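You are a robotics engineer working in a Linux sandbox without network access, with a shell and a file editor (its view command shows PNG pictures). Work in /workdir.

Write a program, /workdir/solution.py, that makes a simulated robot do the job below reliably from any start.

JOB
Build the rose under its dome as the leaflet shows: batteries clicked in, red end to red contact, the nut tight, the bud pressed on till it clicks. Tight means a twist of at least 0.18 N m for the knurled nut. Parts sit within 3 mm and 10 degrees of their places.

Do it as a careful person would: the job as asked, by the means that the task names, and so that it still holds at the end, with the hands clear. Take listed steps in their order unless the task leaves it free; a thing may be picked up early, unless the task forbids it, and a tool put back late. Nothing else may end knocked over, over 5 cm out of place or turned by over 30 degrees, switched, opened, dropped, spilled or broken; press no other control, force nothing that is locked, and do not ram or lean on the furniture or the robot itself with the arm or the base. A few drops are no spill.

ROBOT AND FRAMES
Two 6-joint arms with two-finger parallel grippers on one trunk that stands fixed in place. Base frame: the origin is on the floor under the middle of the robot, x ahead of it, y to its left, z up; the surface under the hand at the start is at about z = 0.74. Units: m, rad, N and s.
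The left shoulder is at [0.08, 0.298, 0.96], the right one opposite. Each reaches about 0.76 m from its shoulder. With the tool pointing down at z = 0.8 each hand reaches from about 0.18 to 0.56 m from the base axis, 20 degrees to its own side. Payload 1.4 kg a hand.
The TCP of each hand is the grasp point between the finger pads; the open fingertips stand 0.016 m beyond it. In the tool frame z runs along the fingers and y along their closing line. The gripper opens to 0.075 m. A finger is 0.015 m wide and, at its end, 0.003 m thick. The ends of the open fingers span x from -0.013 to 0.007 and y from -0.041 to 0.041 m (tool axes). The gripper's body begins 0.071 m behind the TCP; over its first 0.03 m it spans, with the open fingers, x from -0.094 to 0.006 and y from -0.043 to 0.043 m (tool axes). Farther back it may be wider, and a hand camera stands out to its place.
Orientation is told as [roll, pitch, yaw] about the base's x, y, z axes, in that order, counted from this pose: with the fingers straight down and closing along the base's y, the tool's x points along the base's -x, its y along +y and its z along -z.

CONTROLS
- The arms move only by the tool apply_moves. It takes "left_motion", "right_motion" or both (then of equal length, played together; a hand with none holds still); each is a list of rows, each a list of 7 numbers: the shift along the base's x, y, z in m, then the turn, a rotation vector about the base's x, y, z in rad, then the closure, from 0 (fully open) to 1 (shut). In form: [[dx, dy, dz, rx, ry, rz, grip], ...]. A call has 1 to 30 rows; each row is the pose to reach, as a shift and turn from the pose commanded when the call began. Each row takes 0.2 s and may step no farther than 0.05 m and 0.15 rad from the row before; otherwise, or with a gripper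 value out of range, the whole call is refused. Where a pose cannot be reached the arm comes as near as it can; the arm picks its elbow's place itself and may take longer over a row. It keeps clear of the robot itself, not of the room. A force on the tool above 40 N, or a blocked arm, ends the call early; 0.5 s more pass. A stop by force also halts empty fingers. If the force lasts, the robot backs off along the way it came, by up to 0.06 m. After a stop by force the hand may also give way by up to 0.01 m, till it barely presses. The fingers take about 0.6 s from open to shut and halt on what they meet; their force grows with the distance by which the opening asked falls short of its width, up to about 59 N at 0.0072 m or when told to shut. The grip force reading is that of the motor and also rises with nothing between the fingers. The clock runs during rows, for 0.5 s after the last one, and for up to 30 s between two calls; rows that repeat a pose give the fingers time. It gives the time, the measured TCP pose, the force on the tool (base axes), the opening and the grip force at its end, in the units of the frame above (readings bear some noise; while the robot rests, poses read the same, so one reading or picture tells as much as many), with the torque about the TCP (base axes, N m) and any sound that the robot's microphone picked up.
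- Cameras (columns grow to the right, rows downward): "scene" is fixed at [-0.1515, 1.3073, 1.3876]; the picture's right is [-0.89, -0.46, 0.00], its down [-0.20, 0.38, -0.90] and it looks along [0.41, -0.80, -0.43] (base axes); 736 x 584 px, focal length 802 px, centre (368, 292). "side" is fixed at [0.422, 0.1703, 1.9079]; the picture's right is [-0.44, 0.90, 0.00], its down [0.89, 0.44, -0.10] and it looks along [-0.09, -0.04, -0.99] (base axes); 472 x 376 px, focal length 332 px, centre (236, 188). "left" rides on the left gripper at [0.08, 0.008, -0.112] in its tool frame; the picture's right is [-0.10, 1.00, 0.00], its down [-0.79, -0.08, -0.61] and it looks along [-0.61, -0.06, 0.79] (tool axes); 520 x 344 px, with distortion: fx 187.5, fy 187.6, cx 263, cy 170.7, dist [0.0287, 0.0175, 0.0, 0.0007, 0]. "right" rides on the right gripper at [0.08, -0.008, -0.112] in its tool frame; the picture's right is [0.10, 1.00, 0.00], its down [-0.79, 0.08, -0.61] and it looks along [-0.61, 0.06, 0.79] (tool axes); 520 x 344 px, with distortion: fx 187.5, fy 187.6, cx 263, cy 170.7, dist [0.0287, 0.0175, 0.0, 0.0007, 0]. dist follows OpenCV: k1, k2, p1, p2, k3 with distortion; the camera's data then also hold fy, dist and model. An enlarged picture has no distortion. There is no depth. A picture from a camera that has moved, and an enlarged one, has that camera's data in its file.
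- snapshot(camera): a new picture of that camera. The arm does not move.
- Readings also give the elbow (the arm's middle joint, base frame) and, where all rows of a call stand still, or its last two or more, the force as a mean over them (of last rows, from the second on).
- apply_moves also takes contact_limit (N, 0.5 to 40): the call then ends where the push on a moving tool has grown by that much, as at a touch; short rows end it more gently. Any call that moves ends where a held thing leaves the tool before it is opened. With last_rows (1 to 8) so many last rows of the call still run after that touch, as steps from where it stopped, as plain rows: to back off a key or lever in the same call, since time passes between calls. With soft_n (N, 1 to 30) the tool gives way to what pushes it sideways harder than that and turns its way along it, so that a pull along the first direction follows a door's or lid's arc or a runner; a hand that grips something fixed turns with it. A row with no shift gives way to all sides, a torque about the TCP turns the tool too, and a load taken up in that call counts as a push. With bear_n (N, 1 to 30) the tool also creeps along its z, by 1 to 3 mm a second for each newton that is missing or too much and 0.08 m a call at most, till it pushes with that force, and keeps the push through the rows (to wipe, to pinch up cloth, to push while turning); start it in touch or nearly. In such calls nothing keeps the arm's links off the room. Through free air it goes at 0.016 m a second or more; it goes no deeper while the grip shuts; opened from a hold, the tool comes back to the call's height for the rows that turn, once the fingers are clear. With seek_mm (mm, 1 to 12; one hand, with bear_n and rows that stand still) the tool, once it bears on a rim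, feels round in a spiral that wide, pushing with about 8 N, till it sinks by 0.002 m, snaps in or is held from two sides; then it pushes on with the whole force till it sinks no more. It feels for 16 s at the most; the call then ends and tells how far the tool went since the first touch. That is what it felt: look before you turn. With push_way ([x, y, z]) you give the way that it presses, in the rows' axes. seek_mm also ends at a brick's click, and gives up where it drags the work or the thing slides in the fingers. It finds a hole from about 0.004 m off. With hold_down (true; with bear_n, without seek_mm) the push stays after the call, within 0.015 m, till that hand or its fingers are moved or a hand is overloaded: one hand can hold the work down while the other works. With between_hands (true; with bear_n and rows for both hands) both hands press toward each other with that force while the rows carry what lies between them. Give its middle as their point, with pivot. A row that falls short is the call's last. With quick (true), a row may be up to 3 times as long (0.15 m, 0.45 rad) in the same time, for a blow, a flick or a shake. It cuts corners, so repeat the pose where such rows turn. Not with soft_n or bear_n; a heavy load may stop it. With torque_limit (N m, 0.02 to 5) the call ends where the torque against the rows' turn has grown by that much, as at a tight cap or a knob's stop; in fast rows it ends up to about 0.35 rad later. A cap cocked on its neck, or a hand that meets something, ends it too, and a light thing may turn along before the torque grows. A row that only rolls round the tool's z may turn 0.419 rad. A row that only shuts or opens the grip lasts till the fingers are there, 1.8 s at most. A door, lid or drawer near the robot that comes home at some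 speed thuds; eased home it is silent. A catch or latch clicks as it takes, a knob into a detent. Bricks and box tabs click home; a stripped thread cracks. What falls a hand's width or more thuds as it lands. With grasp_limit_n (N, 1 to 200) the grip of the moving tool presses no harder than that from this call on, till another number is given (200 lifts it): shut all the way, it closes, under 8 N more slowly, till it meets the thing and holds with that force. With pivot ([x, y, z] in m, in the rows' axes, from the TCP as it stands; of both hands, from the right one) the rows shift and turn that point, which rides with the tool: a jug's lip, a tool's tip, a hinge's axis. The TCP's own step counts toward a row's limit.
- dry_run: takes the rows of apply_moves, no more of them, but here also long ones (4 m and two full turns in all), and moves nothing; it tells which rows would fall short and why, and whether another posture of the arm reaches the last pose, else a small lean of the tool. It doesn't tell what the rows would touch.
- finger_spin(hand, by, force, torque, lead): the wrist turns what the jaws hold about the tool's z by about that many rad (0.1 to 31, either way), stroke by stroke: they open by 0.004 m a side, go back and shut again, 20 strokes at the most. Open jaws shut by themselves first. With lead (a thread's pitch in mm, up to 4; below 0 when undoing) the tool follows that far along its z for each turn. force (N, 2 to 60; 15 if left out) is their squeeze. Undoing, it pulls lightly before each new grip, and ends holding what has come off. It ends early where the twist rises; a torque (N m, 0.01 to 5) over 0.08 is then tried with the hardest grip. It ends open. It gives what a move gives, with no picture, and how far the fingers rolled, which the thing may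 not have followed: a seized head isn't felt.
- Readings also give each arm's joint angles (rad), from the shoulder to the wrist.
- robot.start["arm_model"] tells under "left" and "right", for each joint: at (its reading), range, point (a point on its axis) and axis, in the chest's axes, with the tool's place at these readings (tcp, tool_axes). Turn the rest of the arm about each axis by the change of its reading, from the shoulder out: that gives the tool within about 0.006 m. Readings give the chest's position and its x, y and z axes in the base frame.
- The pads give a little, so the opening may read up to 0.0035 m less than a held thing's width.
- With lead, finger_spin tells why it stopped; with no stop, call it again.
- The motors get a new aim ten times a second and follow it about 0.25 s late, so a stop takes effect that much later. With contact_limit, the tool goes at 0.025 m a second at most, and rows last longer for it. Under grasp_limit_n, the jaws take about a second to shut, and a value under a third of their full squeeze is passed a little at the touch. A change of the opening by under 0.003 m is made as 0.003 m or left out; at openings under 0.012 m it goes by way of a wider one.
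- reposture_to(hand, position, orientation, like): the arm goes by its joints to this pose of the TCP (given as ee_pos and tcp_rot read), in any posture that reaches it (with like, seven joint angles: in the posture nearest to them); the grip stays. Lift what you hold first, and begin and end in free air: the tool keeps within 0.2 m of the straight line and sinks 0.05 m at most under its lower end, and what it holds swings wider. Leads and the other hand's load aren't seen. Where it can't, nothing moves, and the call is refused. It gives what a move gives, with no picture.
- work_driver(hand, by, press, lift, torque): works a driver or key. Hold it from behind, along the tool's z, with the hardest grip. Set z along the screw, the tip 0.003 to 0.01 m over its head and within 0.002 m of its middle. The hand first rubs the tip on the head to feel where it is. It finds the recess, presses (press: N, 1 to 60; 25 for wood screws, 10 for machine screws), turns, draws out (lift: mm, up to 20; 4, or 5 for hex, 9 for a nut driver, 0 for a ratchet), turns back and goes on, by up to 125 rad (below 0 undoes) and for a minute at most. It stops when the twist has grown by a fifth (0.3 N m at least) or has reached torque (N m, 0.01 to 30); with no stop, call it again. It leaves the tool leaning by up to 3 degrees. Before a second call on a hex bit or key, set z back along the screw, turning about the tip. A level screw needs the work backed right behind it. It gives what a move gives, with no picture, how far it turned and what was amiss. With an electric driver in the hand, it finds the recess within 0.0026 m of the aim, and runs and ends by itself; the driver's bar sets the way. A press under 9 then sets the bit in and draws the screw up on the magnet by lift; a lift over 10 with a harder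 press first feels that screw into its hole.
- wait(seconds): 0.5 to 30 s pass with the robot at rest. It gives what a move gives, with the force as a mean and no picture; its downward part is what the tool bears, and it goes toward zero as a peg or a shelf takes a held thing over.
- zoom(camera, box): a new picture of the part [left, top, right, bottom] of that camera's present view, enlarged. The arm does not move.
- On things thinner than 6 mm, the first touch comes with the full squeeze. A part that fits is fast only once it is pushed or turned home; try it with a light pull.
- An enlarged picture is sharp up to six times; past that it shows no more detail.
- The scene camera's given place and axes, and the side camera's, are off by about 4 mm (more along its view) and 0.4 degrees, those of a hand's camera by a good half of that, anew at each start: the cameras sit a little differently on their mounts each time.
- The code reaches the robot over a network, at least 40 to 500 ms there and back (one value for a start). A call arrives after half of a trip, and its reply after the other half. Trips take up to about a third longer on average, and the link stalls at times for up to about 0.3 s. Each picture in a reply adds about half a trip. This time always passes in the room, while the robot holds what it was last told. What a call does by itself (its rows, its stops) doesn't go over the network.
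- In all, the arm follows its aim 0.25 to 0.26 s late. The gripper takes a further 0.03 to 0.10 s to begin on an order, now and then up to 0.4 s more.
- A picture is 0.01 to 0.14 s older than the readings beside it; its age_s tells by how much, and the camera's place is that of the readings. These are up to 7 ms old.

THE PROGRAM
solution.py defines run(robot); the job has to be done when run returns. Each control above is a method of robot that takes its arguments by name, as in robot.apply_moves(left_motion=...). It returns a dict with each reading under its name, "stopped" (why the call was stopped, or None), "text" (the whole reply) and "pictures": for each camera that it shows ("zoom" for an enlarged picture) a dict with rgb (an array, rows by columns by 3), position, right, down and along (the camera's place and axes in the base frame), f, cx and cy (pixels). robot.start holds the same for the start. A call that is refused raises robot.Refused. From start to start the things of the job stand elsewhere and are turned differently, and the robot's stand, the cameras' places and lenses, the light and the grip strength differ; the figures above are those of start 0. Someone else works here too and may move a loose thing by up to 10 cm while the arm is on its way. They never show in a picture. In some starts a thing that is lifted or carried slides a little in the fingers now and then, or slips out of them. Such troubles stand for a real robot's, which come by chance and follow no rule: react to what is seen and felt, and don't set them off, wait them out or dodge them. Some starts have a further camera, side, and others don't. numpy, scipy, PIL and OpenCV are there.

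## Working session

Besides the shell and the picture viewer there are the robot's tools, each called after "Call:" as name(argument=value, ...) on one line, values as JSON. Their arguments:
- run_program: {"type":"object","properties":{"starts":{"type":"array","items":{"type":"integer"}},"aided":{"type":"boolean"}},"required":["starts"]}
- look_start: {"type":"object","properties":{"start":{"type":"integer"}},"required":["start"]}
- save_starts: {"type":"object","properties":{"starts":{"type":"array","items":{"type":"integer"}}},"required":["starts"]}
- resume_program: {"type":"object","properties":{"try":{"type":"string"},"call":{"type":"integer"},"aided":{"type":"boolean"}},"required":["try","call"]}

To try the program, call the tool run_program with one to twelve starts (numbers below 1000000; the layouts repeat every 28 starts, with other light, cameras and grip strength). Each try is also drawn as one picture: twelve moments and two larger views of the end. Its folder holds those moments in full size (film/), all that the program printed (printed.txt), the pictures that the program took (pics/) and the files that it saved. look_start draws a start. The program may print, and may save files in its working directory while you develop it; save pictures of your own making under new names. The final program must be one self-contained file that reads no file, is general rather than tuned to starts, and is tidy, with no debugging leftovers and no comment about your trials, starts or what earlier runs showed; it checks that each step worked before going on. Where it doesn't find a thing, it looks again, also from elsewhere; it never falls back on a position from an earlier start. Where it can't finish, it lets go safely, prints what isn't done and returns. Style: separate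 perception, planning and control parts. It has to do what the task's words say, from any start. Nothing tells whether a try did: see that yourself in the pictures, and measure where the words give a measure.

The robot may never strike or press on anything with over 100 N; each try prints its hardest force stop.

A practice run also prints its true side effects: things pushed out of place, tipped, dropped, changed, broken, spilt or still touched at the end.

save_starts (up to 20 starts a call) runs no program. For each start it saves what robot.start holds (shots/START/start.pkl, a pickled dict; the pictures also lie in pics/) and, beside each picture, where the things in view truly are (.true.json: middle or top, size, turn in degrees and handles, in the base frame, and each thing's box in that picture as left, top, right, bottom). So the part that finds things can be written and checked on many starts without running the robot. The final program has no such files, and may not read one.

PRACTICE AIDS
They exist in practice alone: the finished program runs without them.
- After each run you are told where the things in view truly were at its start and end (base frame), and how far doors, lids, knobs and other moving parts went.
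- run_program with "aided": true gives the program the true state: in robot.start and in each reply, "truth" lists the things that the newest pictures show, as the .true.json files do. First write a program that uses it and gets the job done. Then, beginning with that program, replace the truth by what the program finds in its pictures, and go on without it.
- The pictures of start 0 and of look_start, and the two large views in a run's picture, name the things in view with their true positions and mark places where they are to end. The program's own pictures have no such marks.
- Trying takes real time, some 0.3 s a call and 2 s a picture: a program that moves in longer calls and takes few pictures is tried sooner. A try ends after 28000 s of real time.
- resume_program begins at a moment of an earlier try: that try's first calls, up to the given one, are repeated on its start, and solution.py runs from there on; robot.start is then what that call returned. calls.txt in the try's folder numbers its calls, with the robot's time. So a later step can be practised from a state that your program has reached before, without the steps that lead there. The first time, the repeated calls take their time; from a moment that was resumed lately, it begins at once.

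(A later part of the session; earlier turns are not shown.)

```bash
cd /workdir; sed -n '/^class Planner/,$p' src/planner.py
```

```text
class Planner:
    """Plans for one part and one step, on the bench as it is now."""

    def __init__(self, models, bench, thing, step):
        self.models, self.bench, self.thing, self.kind, self.step = models, bench, thing, thing.kind, step
        self.shapes = [other.shape for other in bench.things if other is not thing]
        self.obstacles = {hand: Obstacles.of(self.shapes, arm_balls(models[OTHER[hand]], PARKED, 0.04, fine=False)[:, :3])
                          for hand in HANDS}
        self.grasps = grasps_of(self.kind)
        self.seats = bench.of(BASE)[0].pose @ step.seat @ self.kind.turns
        self.places = {hand: self.seating(hand, self.grasps, 0.1) for hand in HANDS}
        self.handovers = {}

    def seating(self, hand, grasps, slack):
        """The choices of seating the part; those with the hand leaning as it did in a misfit are dearer.

        So is taking a leaf far down by its blade, as it may bind on the stem.
        """
        step = self.step
        places = Places(self.models[hand], self.obstacles[hand], self.seats, grasps, slack, step.entry, step.releases,
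                        1.2 if step.clicks else 0.3)
        places.bounds[[not grasp.places for grasp in grasps]] = np.inf
        places.bounds[[grasp.kind is LEAF and grasp.passes for grasp in grasps], :, :2] += 1
        leans = lean_of(self.seats @ np.array([grasp.settled for grasp in grasps])[:, None])
        for failed_hand, failed in self.thing.misfits:
            places.bounds[(abs(leans - lean_of(failed)) < 15 * DEG) & (failed_hand == hand)] += MISFIT_COST
        return places

    def seat(self, hand, held):
        """How this hand puts the part that it holds in its seat, or None; the part leans a little if the arm falls short."""
        places = self.seating(hand, [held], SCANT)
        if places.least[0] == np.inf:
            leant = [Grasp(self.kind, turn(axis, way * 3 * DEG) @ held.settled, held.width, places=held.places)
                     for axis in np.eye(3) for way in (1, -1)]
            places = self.seating(hand, leant, SCANT)
        return lowest(places.least, places.best, 6)

    def outdone(self, move):
        """Whether, after a misfit, it is better to take the part another way than to seat it by this move."""
        ways = [(self.handover, HANDOVER_COST), (self.stage, 1.0)] if self.thing.misfits else []
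        return any((other := way(move.hand, move.grasp)) and other.cost + extra < move.cost for way, extra in ways)

    def meeting(self, giver, held, taken):
        """The part's pose at which the two hands can both hold it."""
        taker = OTHER[giver]
        giving, taking = MEETINGS @ held.settled, MEETINGS @ taken.pose
        bounds = strain(self.models[giver], giving) + strain(self.models[taker], taking)
        bounds += (strain(self.models[giver], backed(giving, 0.03)) + strain(self.models[taker], backed(taking, STANDOFF))) / 9

        def settle(index):
            ways = (giver, giving[index], 0.03), (taker, taking[index], STANDOFF)
            balls = {hand: arm_balls(self.models[hand], self.models[hand].solve(np.array([tool, backed(tool, back)])), 0.02,
                                     fine=False) for hand, tool, back in ways}
            rooms = [*(self.obstacles[hand].room(balls[hand]) for hand in HANDS), *map(table_room, balls.values()),
                     Obstacles([balls[giver][0, :, :3]]).room(balls[taker][1:])]
            clear = np.concatenate(rooms).min() > 0.02
            return Move(taker, taken, MEETINGS[index], taken.openings[0], bounds[index] / 2) if clear else None

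        return lowest(bounds, settle, 40)

    def taking(self, giver, held, bounds, sequel, most):
        """The best grasp by which the other hand takes the part over; the sequel gives what it then does."""

        def settle(index):
            taken = self.grasps[index]
            between_hands = inverse(held.settled) @ taken.pose
            coming = moved(np.array([backed(between_hands, back) for back in (0, 0.02)]), hand_balls(round(taken.openings[0], 3)))
            room = hand_surface(round(held.width + 4 * MM, 3)).room(coming, 0.02).min()
            after = room > 6 * MM and taken.fits(taken.openings[0]) and sequel(index)
            meeting = after and self.meeting(giver, held, taken)
            return meeting and meeting.dearer(after.cost + taken.cost + 30 * (0.02 - room))

        return lowest(bounds + [grasp.cost + 0.4 for grasp in self.grasps], settle, most)

    def handover(self, giver, held):
        """How the other hand takes the part over so that it can seat it, or None."""
        places, key = self.places[OTHER[giver]], (giver, held.settled.tobytes())
        if key not in self.handovers:
            bounds = np.where([grasp.passes or held.passes for grasp in self.grasps], places.least, np.inf)
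            self.handovers[key] = self.taking(giver, held, bounds, places.best, 60)
        return self.handovers[key]

    def turn_over(self, giver, held):
        """As handover, by any grasp, or by one from which the part can be handed back for seating."""
        places = self.places[OTHER[giver]]
        return (self.taking(giver, held, places.least, places.best, 600)
                or self.taking(giver, held, np.where([grasp.passes or held.passes for grasp in self.grasps], 4.0, np.inf),
                               lambda index: self.handover(OTHER[giver], self.grasps[index]), 20))

    def onward(self, hand):
        """For each grasp, a lower bound of what it costs to seat the part straight away, and by the other hand."""
        passing = self.places[OTHER[hand]].least[[grasp.passes for grasp in self.grasps]].min(initial=np.inf)
        return self.places[hand].least, np.array([np.inf if grasp.passes else HANDOVER_COST + 1 + passing
                                                  for grasp in self.grasps])

    def picks(self, hand, parts, grasps):
        """The choices of picking the part up; those like one that has failed are dearer."""
        picks = Picks(self.models[hand], self.obstacles[hand], parts, grasps, 0.05)
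        for failed in self.thing.failures:
            picks.bounds += 0.8 * alike(parts @ np.array([grasp.pose for grasp in grasps])[:, None], failed, 0.01, 0.4)
        return picks

    def pick(self, part, staging=True):
        """The best way to pick the part up from this pose, with all that follows counted in, or None."""
        entries = []
        for hand in HANDS:
            picks = self.picks(hand, part @ self.kind.turns, self.grasps)
            direct, passed = self.onward(hand)
            ways = [(direct, lambda index, hand=hand: self.places[hand].best(index), 0),
                    (passed, lambda index, hand=hand: self.handover(hand, self.grasps[index]), HANDOVER_COST)]
            if staging:
                extra = STAGING_COST * (1 + len(self.thing.stages)) + 2 * HANDOVER_COST * (self.kind is PETAL)
                ways.append((self.put_down_bounds(hand) + extra, None, extra))
            for bounds, sequel, extra in ways:
                def settle(index, picks=picks, sequel=sequel, extra=extra, bounds=bounds):
                    move = picks.best(index)
                    if move and not sequel:
                        return move.dearer(bounds[index])
                    after = move and sequel(index)
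                    return after and move.dearer(after.cost + extra)

                totals = picks.least + bounds
                entries += [(totals[index], lambda index=index, settle=settle: settle(index))
                            for index in np.argsort(totals)[:120] if totals[index] < np.inf]
        return cheapest(entries)

    def attitudes(self, hand, part, most):
        """Some orientations in which the fingertips get to the part's near side; first those that leave the palm room."""
        model, middle = self.models[hand], apply(part, self.kind.mesh.middle)
        tools = pose(middle + 0.016 * unit((model.chain.foot - middle) * (1, 1, 0)) + 3 * MM * UP) @ ATTITUDES @ pose(-TIP)
        tools = tools[strain(model, tools, 0.05) < np.inf]
        tools = tools[apply(tools, PALM.points)[..., 2].min(-1) > TABLE_HEIGHT + 5 * MM][:4 * most]
        cramped = self.obstacles[hand].room(moved(tools, padded(PALM, 20 * MM, 0)), 0.02) < 0.014
        return tools[np.argsort(cramped, kind="stable")[:most], :3, :3]

    def snatch(self, part):
        """The best makeshift way to pick the part up from this pose, or None."""
        moves = []
        for hand in HANDS:
            grasps = snatches(self.kind, part, self.attitudes(hand, part, 700))
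            if grasps:
                picks = self.picks(hand, part[None], grasps)
                moves.append(lowest(picks.least, picks.best, 400))
        return min(filter(None, moves), key=lambda move: move.cost, default=None)

    def slides(self, part):
        """The shifts by which the part can slide over the table, each with how much nearer and roomier it then lies."""
        points, found = moved(part, padded(self.kind.mesh, 3 * MM, 0))[:, None], []
        middle, obstacles = apply(part, self.kind.mesh.middle), self.obstacles[HANDS[0]]

        def ease(shift):
            stretch = min(np.linalg.norm((middle + shift - model.chain.foot)[:2]) for model in self.models.values())
            return 1.5 * obstacles.room(points + np.r_[shift, 0], 0.03).min() - max(stretch, 0.6)

        allowed, before = (obstacles.room(points, 2 * MM) < 2 * MM).sum() + 1, ease(0 * UP)
        for angle in np.arange(16) * np.pi / 8:
            for step in range(1, 13):
                shift = 5 * MM * step * np.array([np.cos(angle), np.sin(angle), 0])
                if ((obstacles.room(points + np.r_[shift, 0], 2 * MM) < 2 * MM).sum() > allowed
                        or cv2.pointPolygonTest(self.bench.corners, (middle + shift)[:2], True) < 0.04):
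                    break
                found += [(ease(shift) - before, shift)] if step % 4 == 0 else []
        return sorted(found, key=lambda entry: 0.3 * np.linalg.norm(entry[1]) - entry[0])

    def hold_down(self, part, holds, shift):
        """The best hold for dragging the part by this shift, or None."""
        moves, parts = [], np.array([shifted(part, share * shift) for share in (0, 0.3, 0.6, 1)])
        for hand in filter(holds.get, HANDS):
            ways = self.picks(hand, parts, holds[hand])

            def settle(index):
                tools = parts @ ways.grasps[index].pose
                move = Move(hand, ways.grasps[index], part, 0.0, ways.bounds[index].max())
                move.cost, move.shift = move.cost + ways.tightness([*tools, backed(tools[0], STANDOFF)], 0.0), shift
                return move if move.cost < np.inf else None

            moves.append(lowest(ways.bounds.max(1), settle, 250))
        return min(filter(None, moves), key=lambda move: move.cost, default=None)

    def drag(self, part):
        """How a hand drags a flat part toward where it is easier to pick up, or None; a poor hold lasts only a short way."""
        if self.kind not in (PETAL, LEAF) or apply(part, self.kind.mesh.points)[:, 2].min() > TABLE_HEIGHT + 6 * MM:
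            return None
        holds = {hand: holds_down(self.kind, part, self.attitudes(hand, part, 700)) for hand in HANDS}
        gains = {move: gain for gain, shift in self.slides(part)[:30] if (move := self.hold_down(part, holds, shift))}
        return next((move for move in sorted(gains, key=lambda move: move.cost * np.linalg.norm(move.shift) - 0.8 * gains[move])
                     if gains[move] > 5 * MM or self.pick(shifted(part, move.shift))), None)

    def make_do(self, part):
        """A good makeshift pinch or else a good drag, or None; a part may shoot out of a poor one."""
        moves = ((way(part), most) for way, most in ((self.snatch, POOR_SNATCH), (self.drag, POOR_DRAG)))
        return next((move for move, most in moves if move and move.cost < most), None)

    def confirm(self, move, part):
        """The same grasp on the part at this pose, if it can still be had, or None."""
        picks = Picks(self.models[move.hand], self.obstacles[move.hand], part[None], [move.grasp], SCANT)
        picks.bounds[:] = picks.reach(part[None] @ move.grasp.pose)
        return picks.best(0)

    def press(self):
        """How a hand presses the part home, with the arm as stiff as may be, or None."""
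        spots, grasps, moves = pose(self.thing.top) @ COVER.turns, presses(self.kind), []
        for hand, model in self.models.items():
            ways = Places(model, self.obstacles[hand], spots, grasps, 0.06, LIFT, np.array([-MM, MM]))
            moves += [move.dearer(500 * model.give(model.solve(move.tool), UP))
                      for move in filter(None, map(ways.best, range(len(grasps))))]
        for move in moves:
            move.opening *= move.grasp.width > 0
        return min(moves, key=lambda move: move.cost, default=None)

    def rest_poses(self, spots):
        rests = [shifted(rest, -apply(rest, self.kind.mesh.middle) * (1, 1, 0)) for rest in self.kind.rests]
        return np.array([pose(spot) @ at(yaw=yaw) @ rest for spot in spots for rest in rests
                         for yaw in (range(0, 360, 20) if abs(rest[2, 2]) < 0.99 else range(0, 90, 30))]).reshape(-1, 4, 4)

    def put_down_bounds(self, hand):
        """For each grasp, how well the hand could set the part down at rest before itself."""
        parts = self.rest_poses([(0.42, 0.05 * self.models[hand].chain.side, TABLE_HEIGHT)])
        parts = (parts[:, None] @ self.kind.turns[::max(1, len(self.kind.turns) // 12)]).reshape(-1, 4, 4)
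        least = Places(self.models[hand], None, parts, self.grasps, 0.05, LIFT, np.array([2 * MM])).least
        return np.minimum(least, 3)

    def free_spots(self, count=10):
        """Bare places on the table, as wide apart and as roomy as may be."""
        spots = np.stack(np.meshgrid(np.arange(0.24, 0.6, 0.015), np.arange(-0.35, 0.35, 0.015), [TABLE_HEIGHT]), -1).reshape(-1, 3)
        ground = np.vstack([surface(*shape)[::3] for shape in self.shapes]) * (1, 1, 0)
        room = cKDTree(ground).query(spots * (1, 1, 0))[0]
        room = np.minimum(room, [cv2.pointPolygonTest(self.bench.corners, spot[:2], True) - 0.01 for spot in spots])
        worth = np.minimum(room - self.kind.footprint, 0.04)
        worth = np.where(worth > 5 * MM, worth + 0.06 - 0.1 * np.linalg.norm(spots[:, :2] - (0.4, 0), axis=1), 0)
        chosen = []
        while len(chosen) < count and worth.max() > 0:
            chosen.append(spots[worth.argmax()])
            worth[np.linalg.norm(spots - chosen[-1], axis=1) < 0.06] = 0
        return chosen

    def downs(self, hand, held, parts):
        """The ways to set the held part down in these poses."""
        laid = (parts[:, None] @ self.kind.turns).reshape(-1, 4, 4)
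        return Places(self.models[hand], self.obstacles[hand], laid, [held], SCANT, LIFT, np.array([2 * MM]))

    def put_away(self, hand, held, part):
        """How this hand gets rid of the part on a bare spot, or None.

        It lays it at rest if it can, else as it is held now, else as it hangs with the fingers pointing down.
        """
        spots, choices = self.free_spots(), []
        for rise, held_so in itertools.product((0, 6, 15, 30), (part, at(pitch=180) @ inverse(held.settled))):
            hanging = pose(matrix=held_so[:3, :3]) @ pose(-self.kind.mesh.middle)
            hanging[2, 3] += rise * MM - apply(hanging, self.kind.mesh.points)[:, 2].min()
            choices.append(np.array([pose(spot) @ at(yaw=yaw) @ hanging for spot in spots for yaw in range(0, 360, 30)]))
        for parts in (self.rest_poses(spots), *choices) if spots else ():
            downs = self.downs(hand, held, parts)
            move = lowest(downs.bounds[0, :, 0], lambda index: downs.settle(0, index, 0), 40)
            if move:
                return move
        return None

    def stage(self, hand, held):
        """How this hand sets the part down so that it can be seated from there, or None."""
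        parts, turns = self.rest_poses(self.free_spots()), self.kind.turns
        if not len(parts):
            return None
        downs = self.downs(hand, held, parts)
        laid = downs.parts
        down_bounds = downs.bounds.reshape(len(parts), len(turns))
        onward = np.full(len(parts), np.inf)
        again = sum(1.5 * alike(parts, stage, 0.03, 0.8) for stage in self.thing.stages) + np.zeros(len(parts))
        for taker in HANDS:
            costs = np.minimum(*self.onward(taker)) + [grasp.cost for grasp in self.grasps]
            chosen = [index for index in np.argsort(costs)[:4000 // len(turns) ** 2 + 12] if costs[index] < np.inf]
            if chosen:
                picks = Picks(self.models[taker], None, laid, [self.grasps[index] for index in chosen], 0.15)
                costs = costs[chosen] - [self.grasps[index].cost for index in chosen]
                onward = np.minimum(onward, (picks.bounds + costs[:, None]).min(0).reshape(len(parts), -1).min(1))

        def settle(index):
            down = lowest(down_bounds[index], lambda turn: downs.settle(0, index * len(turns) + turn, 0), 5)
            after = down and self.pick(parts[index], staging=False)
            return after and down.dearer(after.cost + again[index])

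        return lowest(down_bounds.min(1) + onward + again + 0.5, settle, 12)


def hardest_first(models, bench, steps):
    """Steps whose order is free, in the order that leaves the hands most room."""
    base, order = bench.of(BASE)[0], []

    def cost(step, before):
        trial = bench.without(*bench.loose(step.kind))
        trial.things += [Thing(other.kind, base.pose @ other.seat) for other in before if other is not step]
        places = Planner(models, trial, Thing(step.kind, np.eye(4)), step).places.values()
        return min((move.cost for way in places if (move := lowest(way.least, way.best, 60))), default=np.inf)

    while len(steps) > 1:
        order.insert(0, min(steps, key=lambda step: cost(step, steps)))
        steps = [step for step in steps if step is not order[0]]
    return steps + order
```

View /workdir/runs/055_start567/film.png

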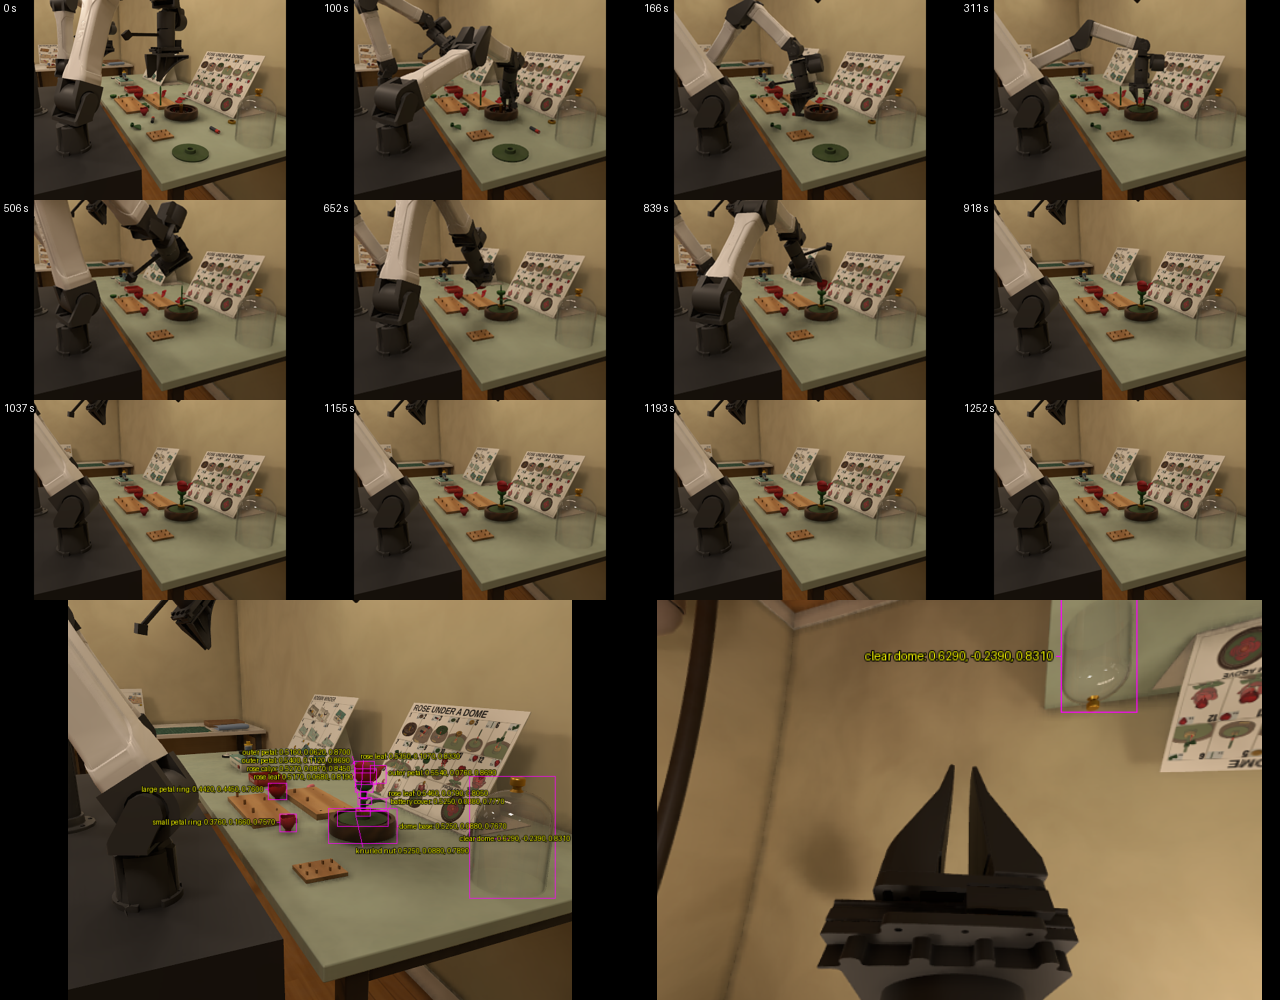

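```bash
cd /workdir/dev; python3 pics.py 055_start567 644 690 4; cat ../src/grasps.py; sed -n '1,/^class Planner/p' ../src/planner.py
```

```text
22
from functools import lru_cache
import itertools
import cv2
import numpy as np
from geometry import *
from shapes import *
from robotshape import *
from collision import *

# ----------------------------------------------------------------------------
# Ways to hold each kind of part.
# ----------------------------------------------------------------------------
STANDOFF = 0.045
TIP = np.array([0.9 * MM, 0, FINGERTIP])


def backed(tools, distance):
    """Tool poses drawn back along their fingers."""
    return tools @ pose(-distance * UP)


class Grasp:
    """A tool pose in the part's frame; settled is where it is once the part has swivelled into line with the pads."""

    def __init__(self, kind, transform, width, cost=0.0, settled=None, gaps=(7, 4.5, 2.8), places=True, passes=False):
        self.kind, self.pose, self.width, self.cost = kind, transform, width, cost
        self.settled = transform if settled is None else settled
        self.places, self.passes = places, passes
        self.openings = [min(width + 2 * gap * MM, FULL_OPENING) for gap in gaps]

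    @lru_cache(4096)
    def fits(self, opening):
        """Whether the fingers get round the part at this opening, and shut on it where they should."""
        if not opening:
            return True
        part = own_surface(self.kind)
        coming = moved(np.array([backed(self.pose, back) for back in (0, 0.01, 0.025)]), hand_balls(round(opening, 3)))
        shut = moved(self.settled, hand_balls(round(self.width + 3 * MM, 3)))
        return part.room(coming, 2 * MM).min() > 1.5 * MM and part.room(shut, 2 * MM) > 0.6 * MM


@lru_cache
def own_surface(kind):
    return Obstacles([surface(kind.mesh, np.eye(4))])


def pinch(centre, closing, approach, depth):
    """The tool pose with the fingertips this many millimetres beyond a point."""
    return pose(np.asarray(centre) * MM, frame(approach, closing)) @ at(0.45 * depth - 0.9, 0, depth - FINGERTIP / MM)


def on_pad(across, along):
    """Whether places, counted from the middle of a finger's end, lie on its face."""
    return (across < 5.3 * MM) & (across > 0.9 * along - 5.3 * MM) & (along <= 0)


def squared_up(kind, tool):
    """The tool pose near this one at which the fingers shut furthest on a thin part, and the width between them."""
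    slopes = np.stack(np.meshgrid(*[np.linspace(-0.4, 0.4, 33)] * 2), -1).reshape(-1, 2)
    for _ in range(2):
        points = apply(inverse(tool), kind.mesh.scatter(MM)[0]) - TIP
        points = points[on_pad(points[:, 0], points[:, 2])]
        middle = points.mean(0)
        sides = points[:, 1] - slopes @ (points - middle)[:, [0, 2]].T
        highs, lows = (sides + 0.05 * points[:, 2]).max(1), (sides - 0.05 * points[:, 2]).min(1)
        best = (highs - lows).argmin()
        centre = TIP + (middle[0], (highs + lows)[best] / 2, middle[2])
        tool = tool @ pose(centre, rotation([-slopes[best, 1], 0, slopes[best, 0]])) @ pose(-centre * (1, 0, 1))
    return tool, (highs - lows)[best]


def across_axis(kind, width, spots, tilts, yaws=(0,), **options):
    """Pinches across the part's axis; spots are (height, depth) in order of merit, tilt 0 comes from the top."""
    return [Grasp(kind, at(yaw=yaw) @ at(z=height, pitch=tilt) @ pinch((0, 0, 0), Y_AXIS, -UP, depth), width * MM,
                  0.15 * rank, **options)
            for (rank, (height, depth)), tilt, yaw in itertools.product(enumerate(spots), tilts, yaws)]


def tab_pinches():
    """A petal is light and swivels into line when its tab is pinched askew."""
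    grasps = []
    for straight in across_axis(PETAL, 4, [(-6, 4), (-6, 2.2)], range(-180, 180, 15), (0, 180)):
        for twist, roll in itertools.product(range(-30, 31, 15), (-18, 0, 18)):
            askew = at(z=13) @ at(yaw=twist, roll=roll) @ at(z=-13)
            grasps.append(Grasp(PETAL, straight.pose @ askew, 4 * MM, straight.cost + (twist / 35) ** 2 + (roll / 25) ** 2,
                                straight.pose, (8, 5.5, 3.5), places=False))
    return grasps


def edge_pinches():
    """Across a petal's whole width."""
    edge = petal_wall(0.7, 1.0)
    straight = [Grasp(PETAL, at(edge[0], 0, edge[2]) @ at(yaw=yaw, pitch=tilt) @ pinch((0, 0, 0), Y_AXIS, -UP, depth),
                      44 * MM, 1.2 + 0.2 * (depth < 4), places=False)
                for yaw in (0, 180) for tilt in range(-180, 180, 15) for depth in (5, 2.5)]
    return straight


def wall_pinches():
    grasps = []
    for up, across, slant, side in itertools.product((0.75, 0.86), (0, -0.35, 0.35, -0.65, 0.65), range(-80, 81, 20), (1, -1)):
        centre, higher, beside = petal_wall(np.array([0, 0.01, 0]) + up, np.array([0, 0, 0.01]) + across)
        normal = unit(np.cross(beside - centre, higher - centre))
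        approach = rotation(normal * slant * DEG) @ (np.cross(normal, np.cross(normal, UP)))
        tool, width = squared_up(PETAL, pinch(centre, side * normal, approach, 4))
        if width < 4.5 * MM:
            grasps.append(Grasp(PETAL, tool, width + 0.5 * MM, 100 * width + 0.3 * (slant / 80) ** 2, gaps=(6, 4), passes=True))
    return grasps


def blade_pinches():
    slope = at(35, 0, 20, pitch=-10)
    pinches = [squared_up(LEAF, slope @ at(yaw=yaw) @ pinch((0, 0, 0), side * UP, -X_AXIS, 3))
               for yaw in range(-100, 101, 20) for side in (1, -1)]
    return [Grasp(LEAF, tool, width + 0.5 * MM, 0.5 + 100 * width, passes=True) for tool, width in pinches]


def cone_pinches():
    """The top of a bud is all that stands out when it leans in the flower."""
    return [Grasp(BUD, at(z=31, pitch=tilt) @ at(roll=roll) @ pinch((0, 0, 0), Y_AXIS, -UP, depth), (11 + depth) * MM,
                  10 - 0.3 * depth, gaps=(6, 4), places=False)
            for depth in (6, 4.5, 3) for tilt in range(-45, 46, 15) for roll in (-8, 0, 8)]


def presses(kind):
    """Holds for pressing a part home, counted from its top: the bud is pinched, else the shut fingertips are set on it."""
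    if kind is BUD:
        return across_axis(kind, 17, [(-8.3, 3), (-7.3, 3)], range(-75, 76, 5))
    return [Grasp(kind, at(pitch=tilt) @ pinch((0, 0, 0), Y_AXIS, -UP, 0) @ at(np.clip(tilt / 8, -4, 4)), 0.0)
            for tilt in range(-70, 71, 10)]


@lru_cache
def grasps_of(kind):
    every, upper = range(-180, 180, 15), range(-120, 121, 12)
    sideways = [tilt * side for tilt in range(30, 151, 12) for side in (1, -1)]
    return {
        BATTERY: lambda: across_axis(kind, 14, [(0, 4.5), (0, 3.2), (0, 2)], sideways),
        COVER: lambda: across_axis(kind, 32, [(10.5, 5), (12, 5), (14, 5)], range(-60, 61, 10)),
        NUT: lambda: across_axis(kind, 31, [(6.5, 5), (8, 5), (9.5, 5), (10, 4)], every, (0, 90)),
        STEM: lambda: (across_axis(kind, 6, [(70, 9), (90, 8), (70, 3)], upper, passes=True)
                       + across_axis(kind, 6, [(70, 9), (70, 3), (70, 1.5), (45, 1.5), (70, 0), (45, 0)], sideways)),
        LEAF: lambda: blade_pinches() + across_axis(kind, 14, [(7, 4.5), (10, 4.5), (12.5, 4)], every,
                                                    [yaw + side for yaw in range(-45, 46, 15) for side in (0, 180)]),
        CALYX: lambda: across_axis(kind, 39, [(14, 6), (17, 5)], every, range(0, 90, 15)),
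        PETAL: lambda: tab_pinches() + edge_pinches() + wall_pinches(),
        LARGE_RING: lambda: across_axis(kind, 53, [(33, 5.5), (34.5, 4)], upper, gaps=(7, 4.5)),
        SMALL_RING: lambda: across_axis(kind, 36, [(29.5, 4)], upper, gaps=(7, 4.5)),
        BUD: lambda: (across_axis(kind, 17, [(25.5, 4), (26.5, 4)], upper, passes=True) + cone_pinches()
                      + across_axis(kind, 15.5, [(10, 4), (8, 4), (7, 2.5)], sideways, places=False)),
        DOME: lambda: across_axis(kind, 23.6, [(175, 9)], range(-90, 91, 10), gaps=(10, 7)),
    }[kind]()


# ----------------------------------------------------------------------------
# Makeshift holds on a part that lies badly, for the attitudes that the arm can take there.
# ----------------------------------------------------------------------------
CELL = 1.25 * MM
DISCS = [cv2.getStructuringElement(cv2.MORPH_ELLIPSE, (size, size)) for size in (5, 7, 9)]
PAD = np.uint8(on_pad(*np.meshgrid(np.arange(-21, 5) * CELL, np.arange(-18, 1) * CELL)))


def tips_drop(matrix, width):
    """How far the lowest corner of the fingers' ends lies under the point between them."""
    return 5.3 * MM * abs(matrix[2, 0]) + (width / 2 + 2.4 * MM) * abs(matrix[2, 1])


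def snatches(kind, part, matrices):
    """Pinches at the places where the width between the fingers changes least with an error in their place."""
    middle, grasps = apply(part, kind.mesh.middle), []
    points = apply(part, kind.mesh.scatter(max(1.1 * MM, kind.mesh.radius / 35))[0]) - middle
    half = int(kind.mesh.radius / CELL) + 10
    across, along = np.meshgrid(*[np.arange(-half, half + 1) * CELL] * 2)
    for matrix in matrices:
        local = points @ matrix
        cells = tuple(np.round(local[:, [2, 0]].T / CELL).astype(int) + half)
        sides = np.full((2, *across.shape), -1, np.float32)
        for side, way in zip(sides, (1, -1)):
            np.maximum.at(side, cells, np.float32(way * local[:, 1]))
            side[:] = cv2.dilate(side, PAD, anchor=(21, 18))
        width, tips = sides.sum(0), np.stack([across, (sides[0] - sides[1]) / 2, along], -1)
        near_loss, *far_losses = (np.minimum(width - cv2.erode(width, disc), 6 * MM) for disc in DISCS)
        cost = (0.4 * near_loss + 0.15 * sum(far_losses)) / MM + 12 * np.hypot(across, along)
        lowest_corner = tips @ matrix[2] - tips_drop(matrix, width + 6 * MM)
        cost[(width < 0) | (width > 0.062) | (near_loss > 1.6 * MM) | (lowest_corner < points[:, 2].min() + 1.2 * MM)] = np.inf
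        for _ in range(4):
            cell = np.unravel_index(cost.argmin(), cost.shape)
            pinched = local[on_pad(*(local - tips[cell] - (0, 0, CELL / 2))[:, [0, 2]].T)]
            if cost[cell] == np.inf or not len(pinched):
                break
            touches = [pinched[way * pinched[:, 1] > (way * pinched[:, 1]).max() - 0.5 * MM].mean(0) for way in (1, -1)]
            slant = (np.linalg.norm((touches[0] - touches[1])[[0, 2]]) - 2 * MM) / (width[cell] + 4 * MM)
            if slant < 0.55:
                tool = pose(middle + matrix @ (tips[cell] - TIP), matrix)
                grasps.append(Grasp(kind, inverse(part) @ tool, max(float(width[cell]), 2 * MM),
                                    cost[cell] + 5 * max(0, slant) ** 2, places=False))
            cost[np.hypot(across - across[cell], along - along[cell]) < 7 * MM] = np.inf
    return grasps


def holds_down(kind, part, matrices):
    """The shut fingertips set on the open places of a flat part."""
    points, faces = kind.mesh.scatter(4 * MM)
    points, grasps = apply(part, points[kind.mesh.normals[faces] @ part[2, :3] > 0]), []
    outline = cv2.convexHull(np.float32(points[:, :2]))
    depths = np.array([cv2.pointPolygonTest(outline, np.float32(point[:2]), True) for point in points])
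    spots = np.flatnonzero(depths > 7 * MM)
    for matrix, spot in itertools.islice(zip(itertools.cycle(matrices), itertools.cycle(spots)), 1000):
        tool = inverse(part) @ pose(points[spot] + (tips_drop(matrix, 0) + MM) * UP - matrix @ TIP, matrix)
        if own_surface(kind).room(moved(shifted(tool, 3 * MM * part[2, :3]), hand_balls(0.0))) > 0.5 * MM:
            grasps.append(Grasp(kind, tool, 0.0, 100 * (depths.max() - depths[spot]), gaps=(0,)))
    return grasps
from functools import lru_cache
import cv2
import numpy as np
from scipy.spatial.transform import Rotation
from geometry import *
from kinematics import *
from shapes import *
from collision import *
from grasps import *
from bench import *

# ----------------------------------------------------------------------------
# Choosing hands and grasps: straight to the seat, by way of the other hand, or by way of the table.
# ----------------------------------------------------------------------------
PARKED = np.array([-0.4, -0.55, 1.6, 1.3, np.pi / 2, 0])
LIFT = 0.035
SCANT = 0.03
HANDOVER_COST, STAGING_COST, MISFIT_COST = 2.5, 4.0, 2.0
POOR_SNATCH, POOR_DRAG = 1.8, 1.1
POSES_AT_ONCE = 10000
OTHER = {"left": "right", "right": "left"}
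MEETINGS = np.array([pose(place, matrix) for place in [(0.36, 0, 0.88), (0.42, 0.1, 0.88), (0.42, -0.1, 0.88), (0.4, 0, 0.97)]
                     for matrix in Rotation.random(1200, 0).as_matrix()])

ATTITUDES = np.array([pose(matrix=matrix) for matrix in Rotation.random(120000, 1).as_matrix() if matrix[2, 2] < -0.2])


def strain(model, tools, slack=0.06):
    """How awkward each tool pose is for the arm; endless if it leaves the joints less than this slack.

    The arm is unsure at full stretch, and with its wrist over its foot.
    """
    if tools.size > 16 * POSES_AT_ONCE:
        halves = np.array_split(tools.reshape(-1, 4, 4), 2)
        return np.concatenate([strain(model, half, slack) for half in halves]).reshape(tools.shape[:-2])
    joints = model.solve(tools)
    cost = 5 * (np.clip(0.4 - model.chain.room(joints), 0, None) ** 2).sum(-1) + 0.7 * (1 + tools[..., 2, 2])
    cost += 60 * np.clip(model.sure_elbow - joints[..., 2], 0, None) ** 2
    cost += 250 * np.clip(0.14 - np.linalg.norm(model.chain.wrist(tools)[..., :2], axis=-1), 0, None) ** 2
    return np.where(model.slack(joints) > slack, cost, np.inf)


def alike(poses, other, distance, angle):
    """Which of these poses lie within this distance and angle of another."""
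    return ((np.linalg.norm(poses[..., :3, 3] - other[:3, 3], axis=-1) < distance)
            & ((poses[..., :3, :3] * other[:3, :3]).sum((-1, -2)) > 1 + 2 * np.cos(angle)))


def lean_of(tools):
    """How far the fingers point away from straight down."""
    return np.arccos(np.clip(-tools[..., 2, 2], -1, 1))


def cheapest(entries):
    """The best result among (lower bound, function) entries; each function gives something with a cost, or None."""
    best = None
    for bound, settle in sorted(entries, key=lambda entry: entry[0]):
        if bound >= (best.cost - 0.03 if best else np.inf):
            break
        result = settle()
        if result and (best is None or result.cost < best.cost):
            best = result
    return best


def lowest(bounds, settle, most):
    """As cheapest, for an array of bounds and a function of their index."""
    order = np.argsort(bounds, axis=None)[:most]
    return cheapest((bounds.flat[flat], lambda flat=flat: settle(*np.unravel_index(flat, bounds.shape))) for flat in order)


class Move:
    """A hand's pose at a part, with the opening on the way in or out, and the height at which it lets go.

    If it has a shift, the hand drags the part by that.
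    """

    shift = None

    def __init__(self, hand, grasp, part, opening, cost, release=0.0):
        self.hand, self.grasp, self.part, self.opening, self.cost, self.release = hand, grasp, part, opening, cost, release

    @property
    def tool(self):
        return self.part @ self.grasp.pose

    def dearer(self, extra):
        return Move(self.hand, self.grasp, self.part, self.opening, self.cost + extra, self.release)


class Choices:
    """The costs of these grasps on a part at any of these poses; bounds are by reach alone.

    The more slack is asked of the joints, the more room is asked round the hand.
    """

    def __init__(self, model, obstacles, parts, grasps, slack):
        self.model, self.obstacles, self.parts, self.grasps, self.slack = model, obstacles, parts, grasps, slack
        self.margin = 1.2 * MM if slack > SCANT else 0.0
        self.known = {}

    def reach(self, *ways):
        return np.max([strain(self.model, tools, self.slack) for tools in ways], 0)

    def tightness(self, tools, width):
        """The cost of the least clearance at these poses."""
        balls = arm_balls(self.model, self.model.solve(np.array(tools)), width)
        room = table_room(balls).min() + 0.5 * MM
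        for posture in balls:
            if not room > self.margin:
                return np.inf
            room = min(room, self.obstacles.room(posture, 4 * MM))
        return 0.2 * (4 - room / MM) if room > self.margin else np.inf

    def best(self, index):
        if index not in self.known:
            self.known[index] = cheapest(
                (bounds.min(), lambda rank=rank, bounds=bounds: lowest(bounds, lambda turn: self.settle(index, turn, rank), 6))
                for rank, bounds in enumerate(self.bounds[index].reshape(len(self.parts), -1).T))
        return self.known[index]

    @property
    def least(self):
        return self.bounds.reshape(len(self.grasps), -1).min(1)


def tips_over_table(tools, widths):
    """Whether the fingers and the palm stay over the table, for tool poses by grasp."""
    corners = np.vstack([finger_rings(0)[[0, 2, -1]].reshape(-1, 3) * MM, [(0.093, 0.013, -0.1), (0.007, 0.02, -0.062)]])
    heights = (tools[..., 2, [0, 2]] @ corners[:, [0, 2]].T - abs(tools[..., 2, 1:2]) * (corners[:, 1] + widths[:, None, None] / 2))
    return heights.min(-1) + tools[..., 2, 3] > TABLE_HEIGHT + 0.9 * MM


class Picks(Choices):
    def __init__(self, model, obstacles, parts, grasps, slack):
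        super().__init__(model, obstacles, parts, grasps, slack)
        tools = parts @ np.array([grasp.pose for grasp in grasps])[:, None]
        self.bounds = self.reach(tools, backed(tools, STANDOFF), shifted(tools, LIFT * UP / 2))
        self.bounds += np.array([grasp.cost + 1.5 * (grasp.passes and grasp.kind not in (BUD, STEM)) for grasp in grasps])[:, None]
        self.bounds[~tips_over_table(tools, np.array([grasp.openings[-1] for grasp in grasps]))] = np.inf

    def settle(self, index, turn, _):
        grasp, moves = self.grasps[index], []
        tool = self.parts[turn] @ grasp.pose
        shut = self.tightness([tool, shifted(tool, LIFT * UP / 2)], grasp.width + 2 * MM)
        for rank, opening in enumerate(grasp.openings if shut < np.inf else ()):
            if grasp.fits(opening):
                cost = max(shut, self.tightness([backed(tool, back) for back in (0, 0.015, STANDOFF)], opening)) + 0.25 * rank
                moves.append(Move(self.model.hand, grasp, self.parts[turn], opening, self.bounds[index, turn] + cost))
                if cost <= shut + 0.25 * (rank + 1):
                    break
        return min((move for move in moves if move.cost < np.inf), key=lambda move: move.cost, default=None)


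class Places(Choices):
    """The part comes straight down from the entry height and is let go at one of the release heights, each dearer by early."""

    def __init__(self, model, obstacles, parts, grasps, slack, entry, releases, early=0.3):
        super().__init__(model, obstacles, parts, grasps, slack)
        self.entry, self.releases = entry, releases
        tools = parts @ np.array([grasp.settled for grasp in grasps])[:, None]
        top = self.reach(shifted(tools, entry * UP)) / 2
        lowered = [shifted(tools, release * UP) for release in releases]
        self.bounds = np.stack([np.maximum(top, self.reach(low, backed(low, 0.03))) + early * rank
                                for rank, low in enumerate(lowered)], -1)
        self.bounds[~tips_over_table(tools, np.array([grasp.width for grasp in grasps])) & (releases[-1] < 5 * MM)] = np.inf

    def settle(self, index, turn, rank):
        grasp, release = self.grasps[index], self.releases[rank]
        tool = shifted(self.parts[turn] @ grasp.settled, release * UP)
        way, opening = [backed(tool, back) for back in (0, 0.012, 0.03)], grasp.width + 7 * MM
        cost = self.tightness(way, opening)
        if cost > 0.1:
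            opening = grasp.width + 3 * MM
            cost = self.tightness(way, opening) + 0.1
        if cost < np.inf:
            cost = max(cost, self.tightness([shifted(tool, share * (self.entry - release) * UP) for share in (0.1, 0.4, 1)],
                                            grasp.width))
        cost += self.bounds[index, turn, rank]
        return Move(self.model.hand, grasp, self.parts[turn], opening, cost, release) if cost < np.inf else None


@lru_cache(64)
def hand_surface(width):
    return Obstacles([hand_balls(width)[:, :3]])


class Planner:
```

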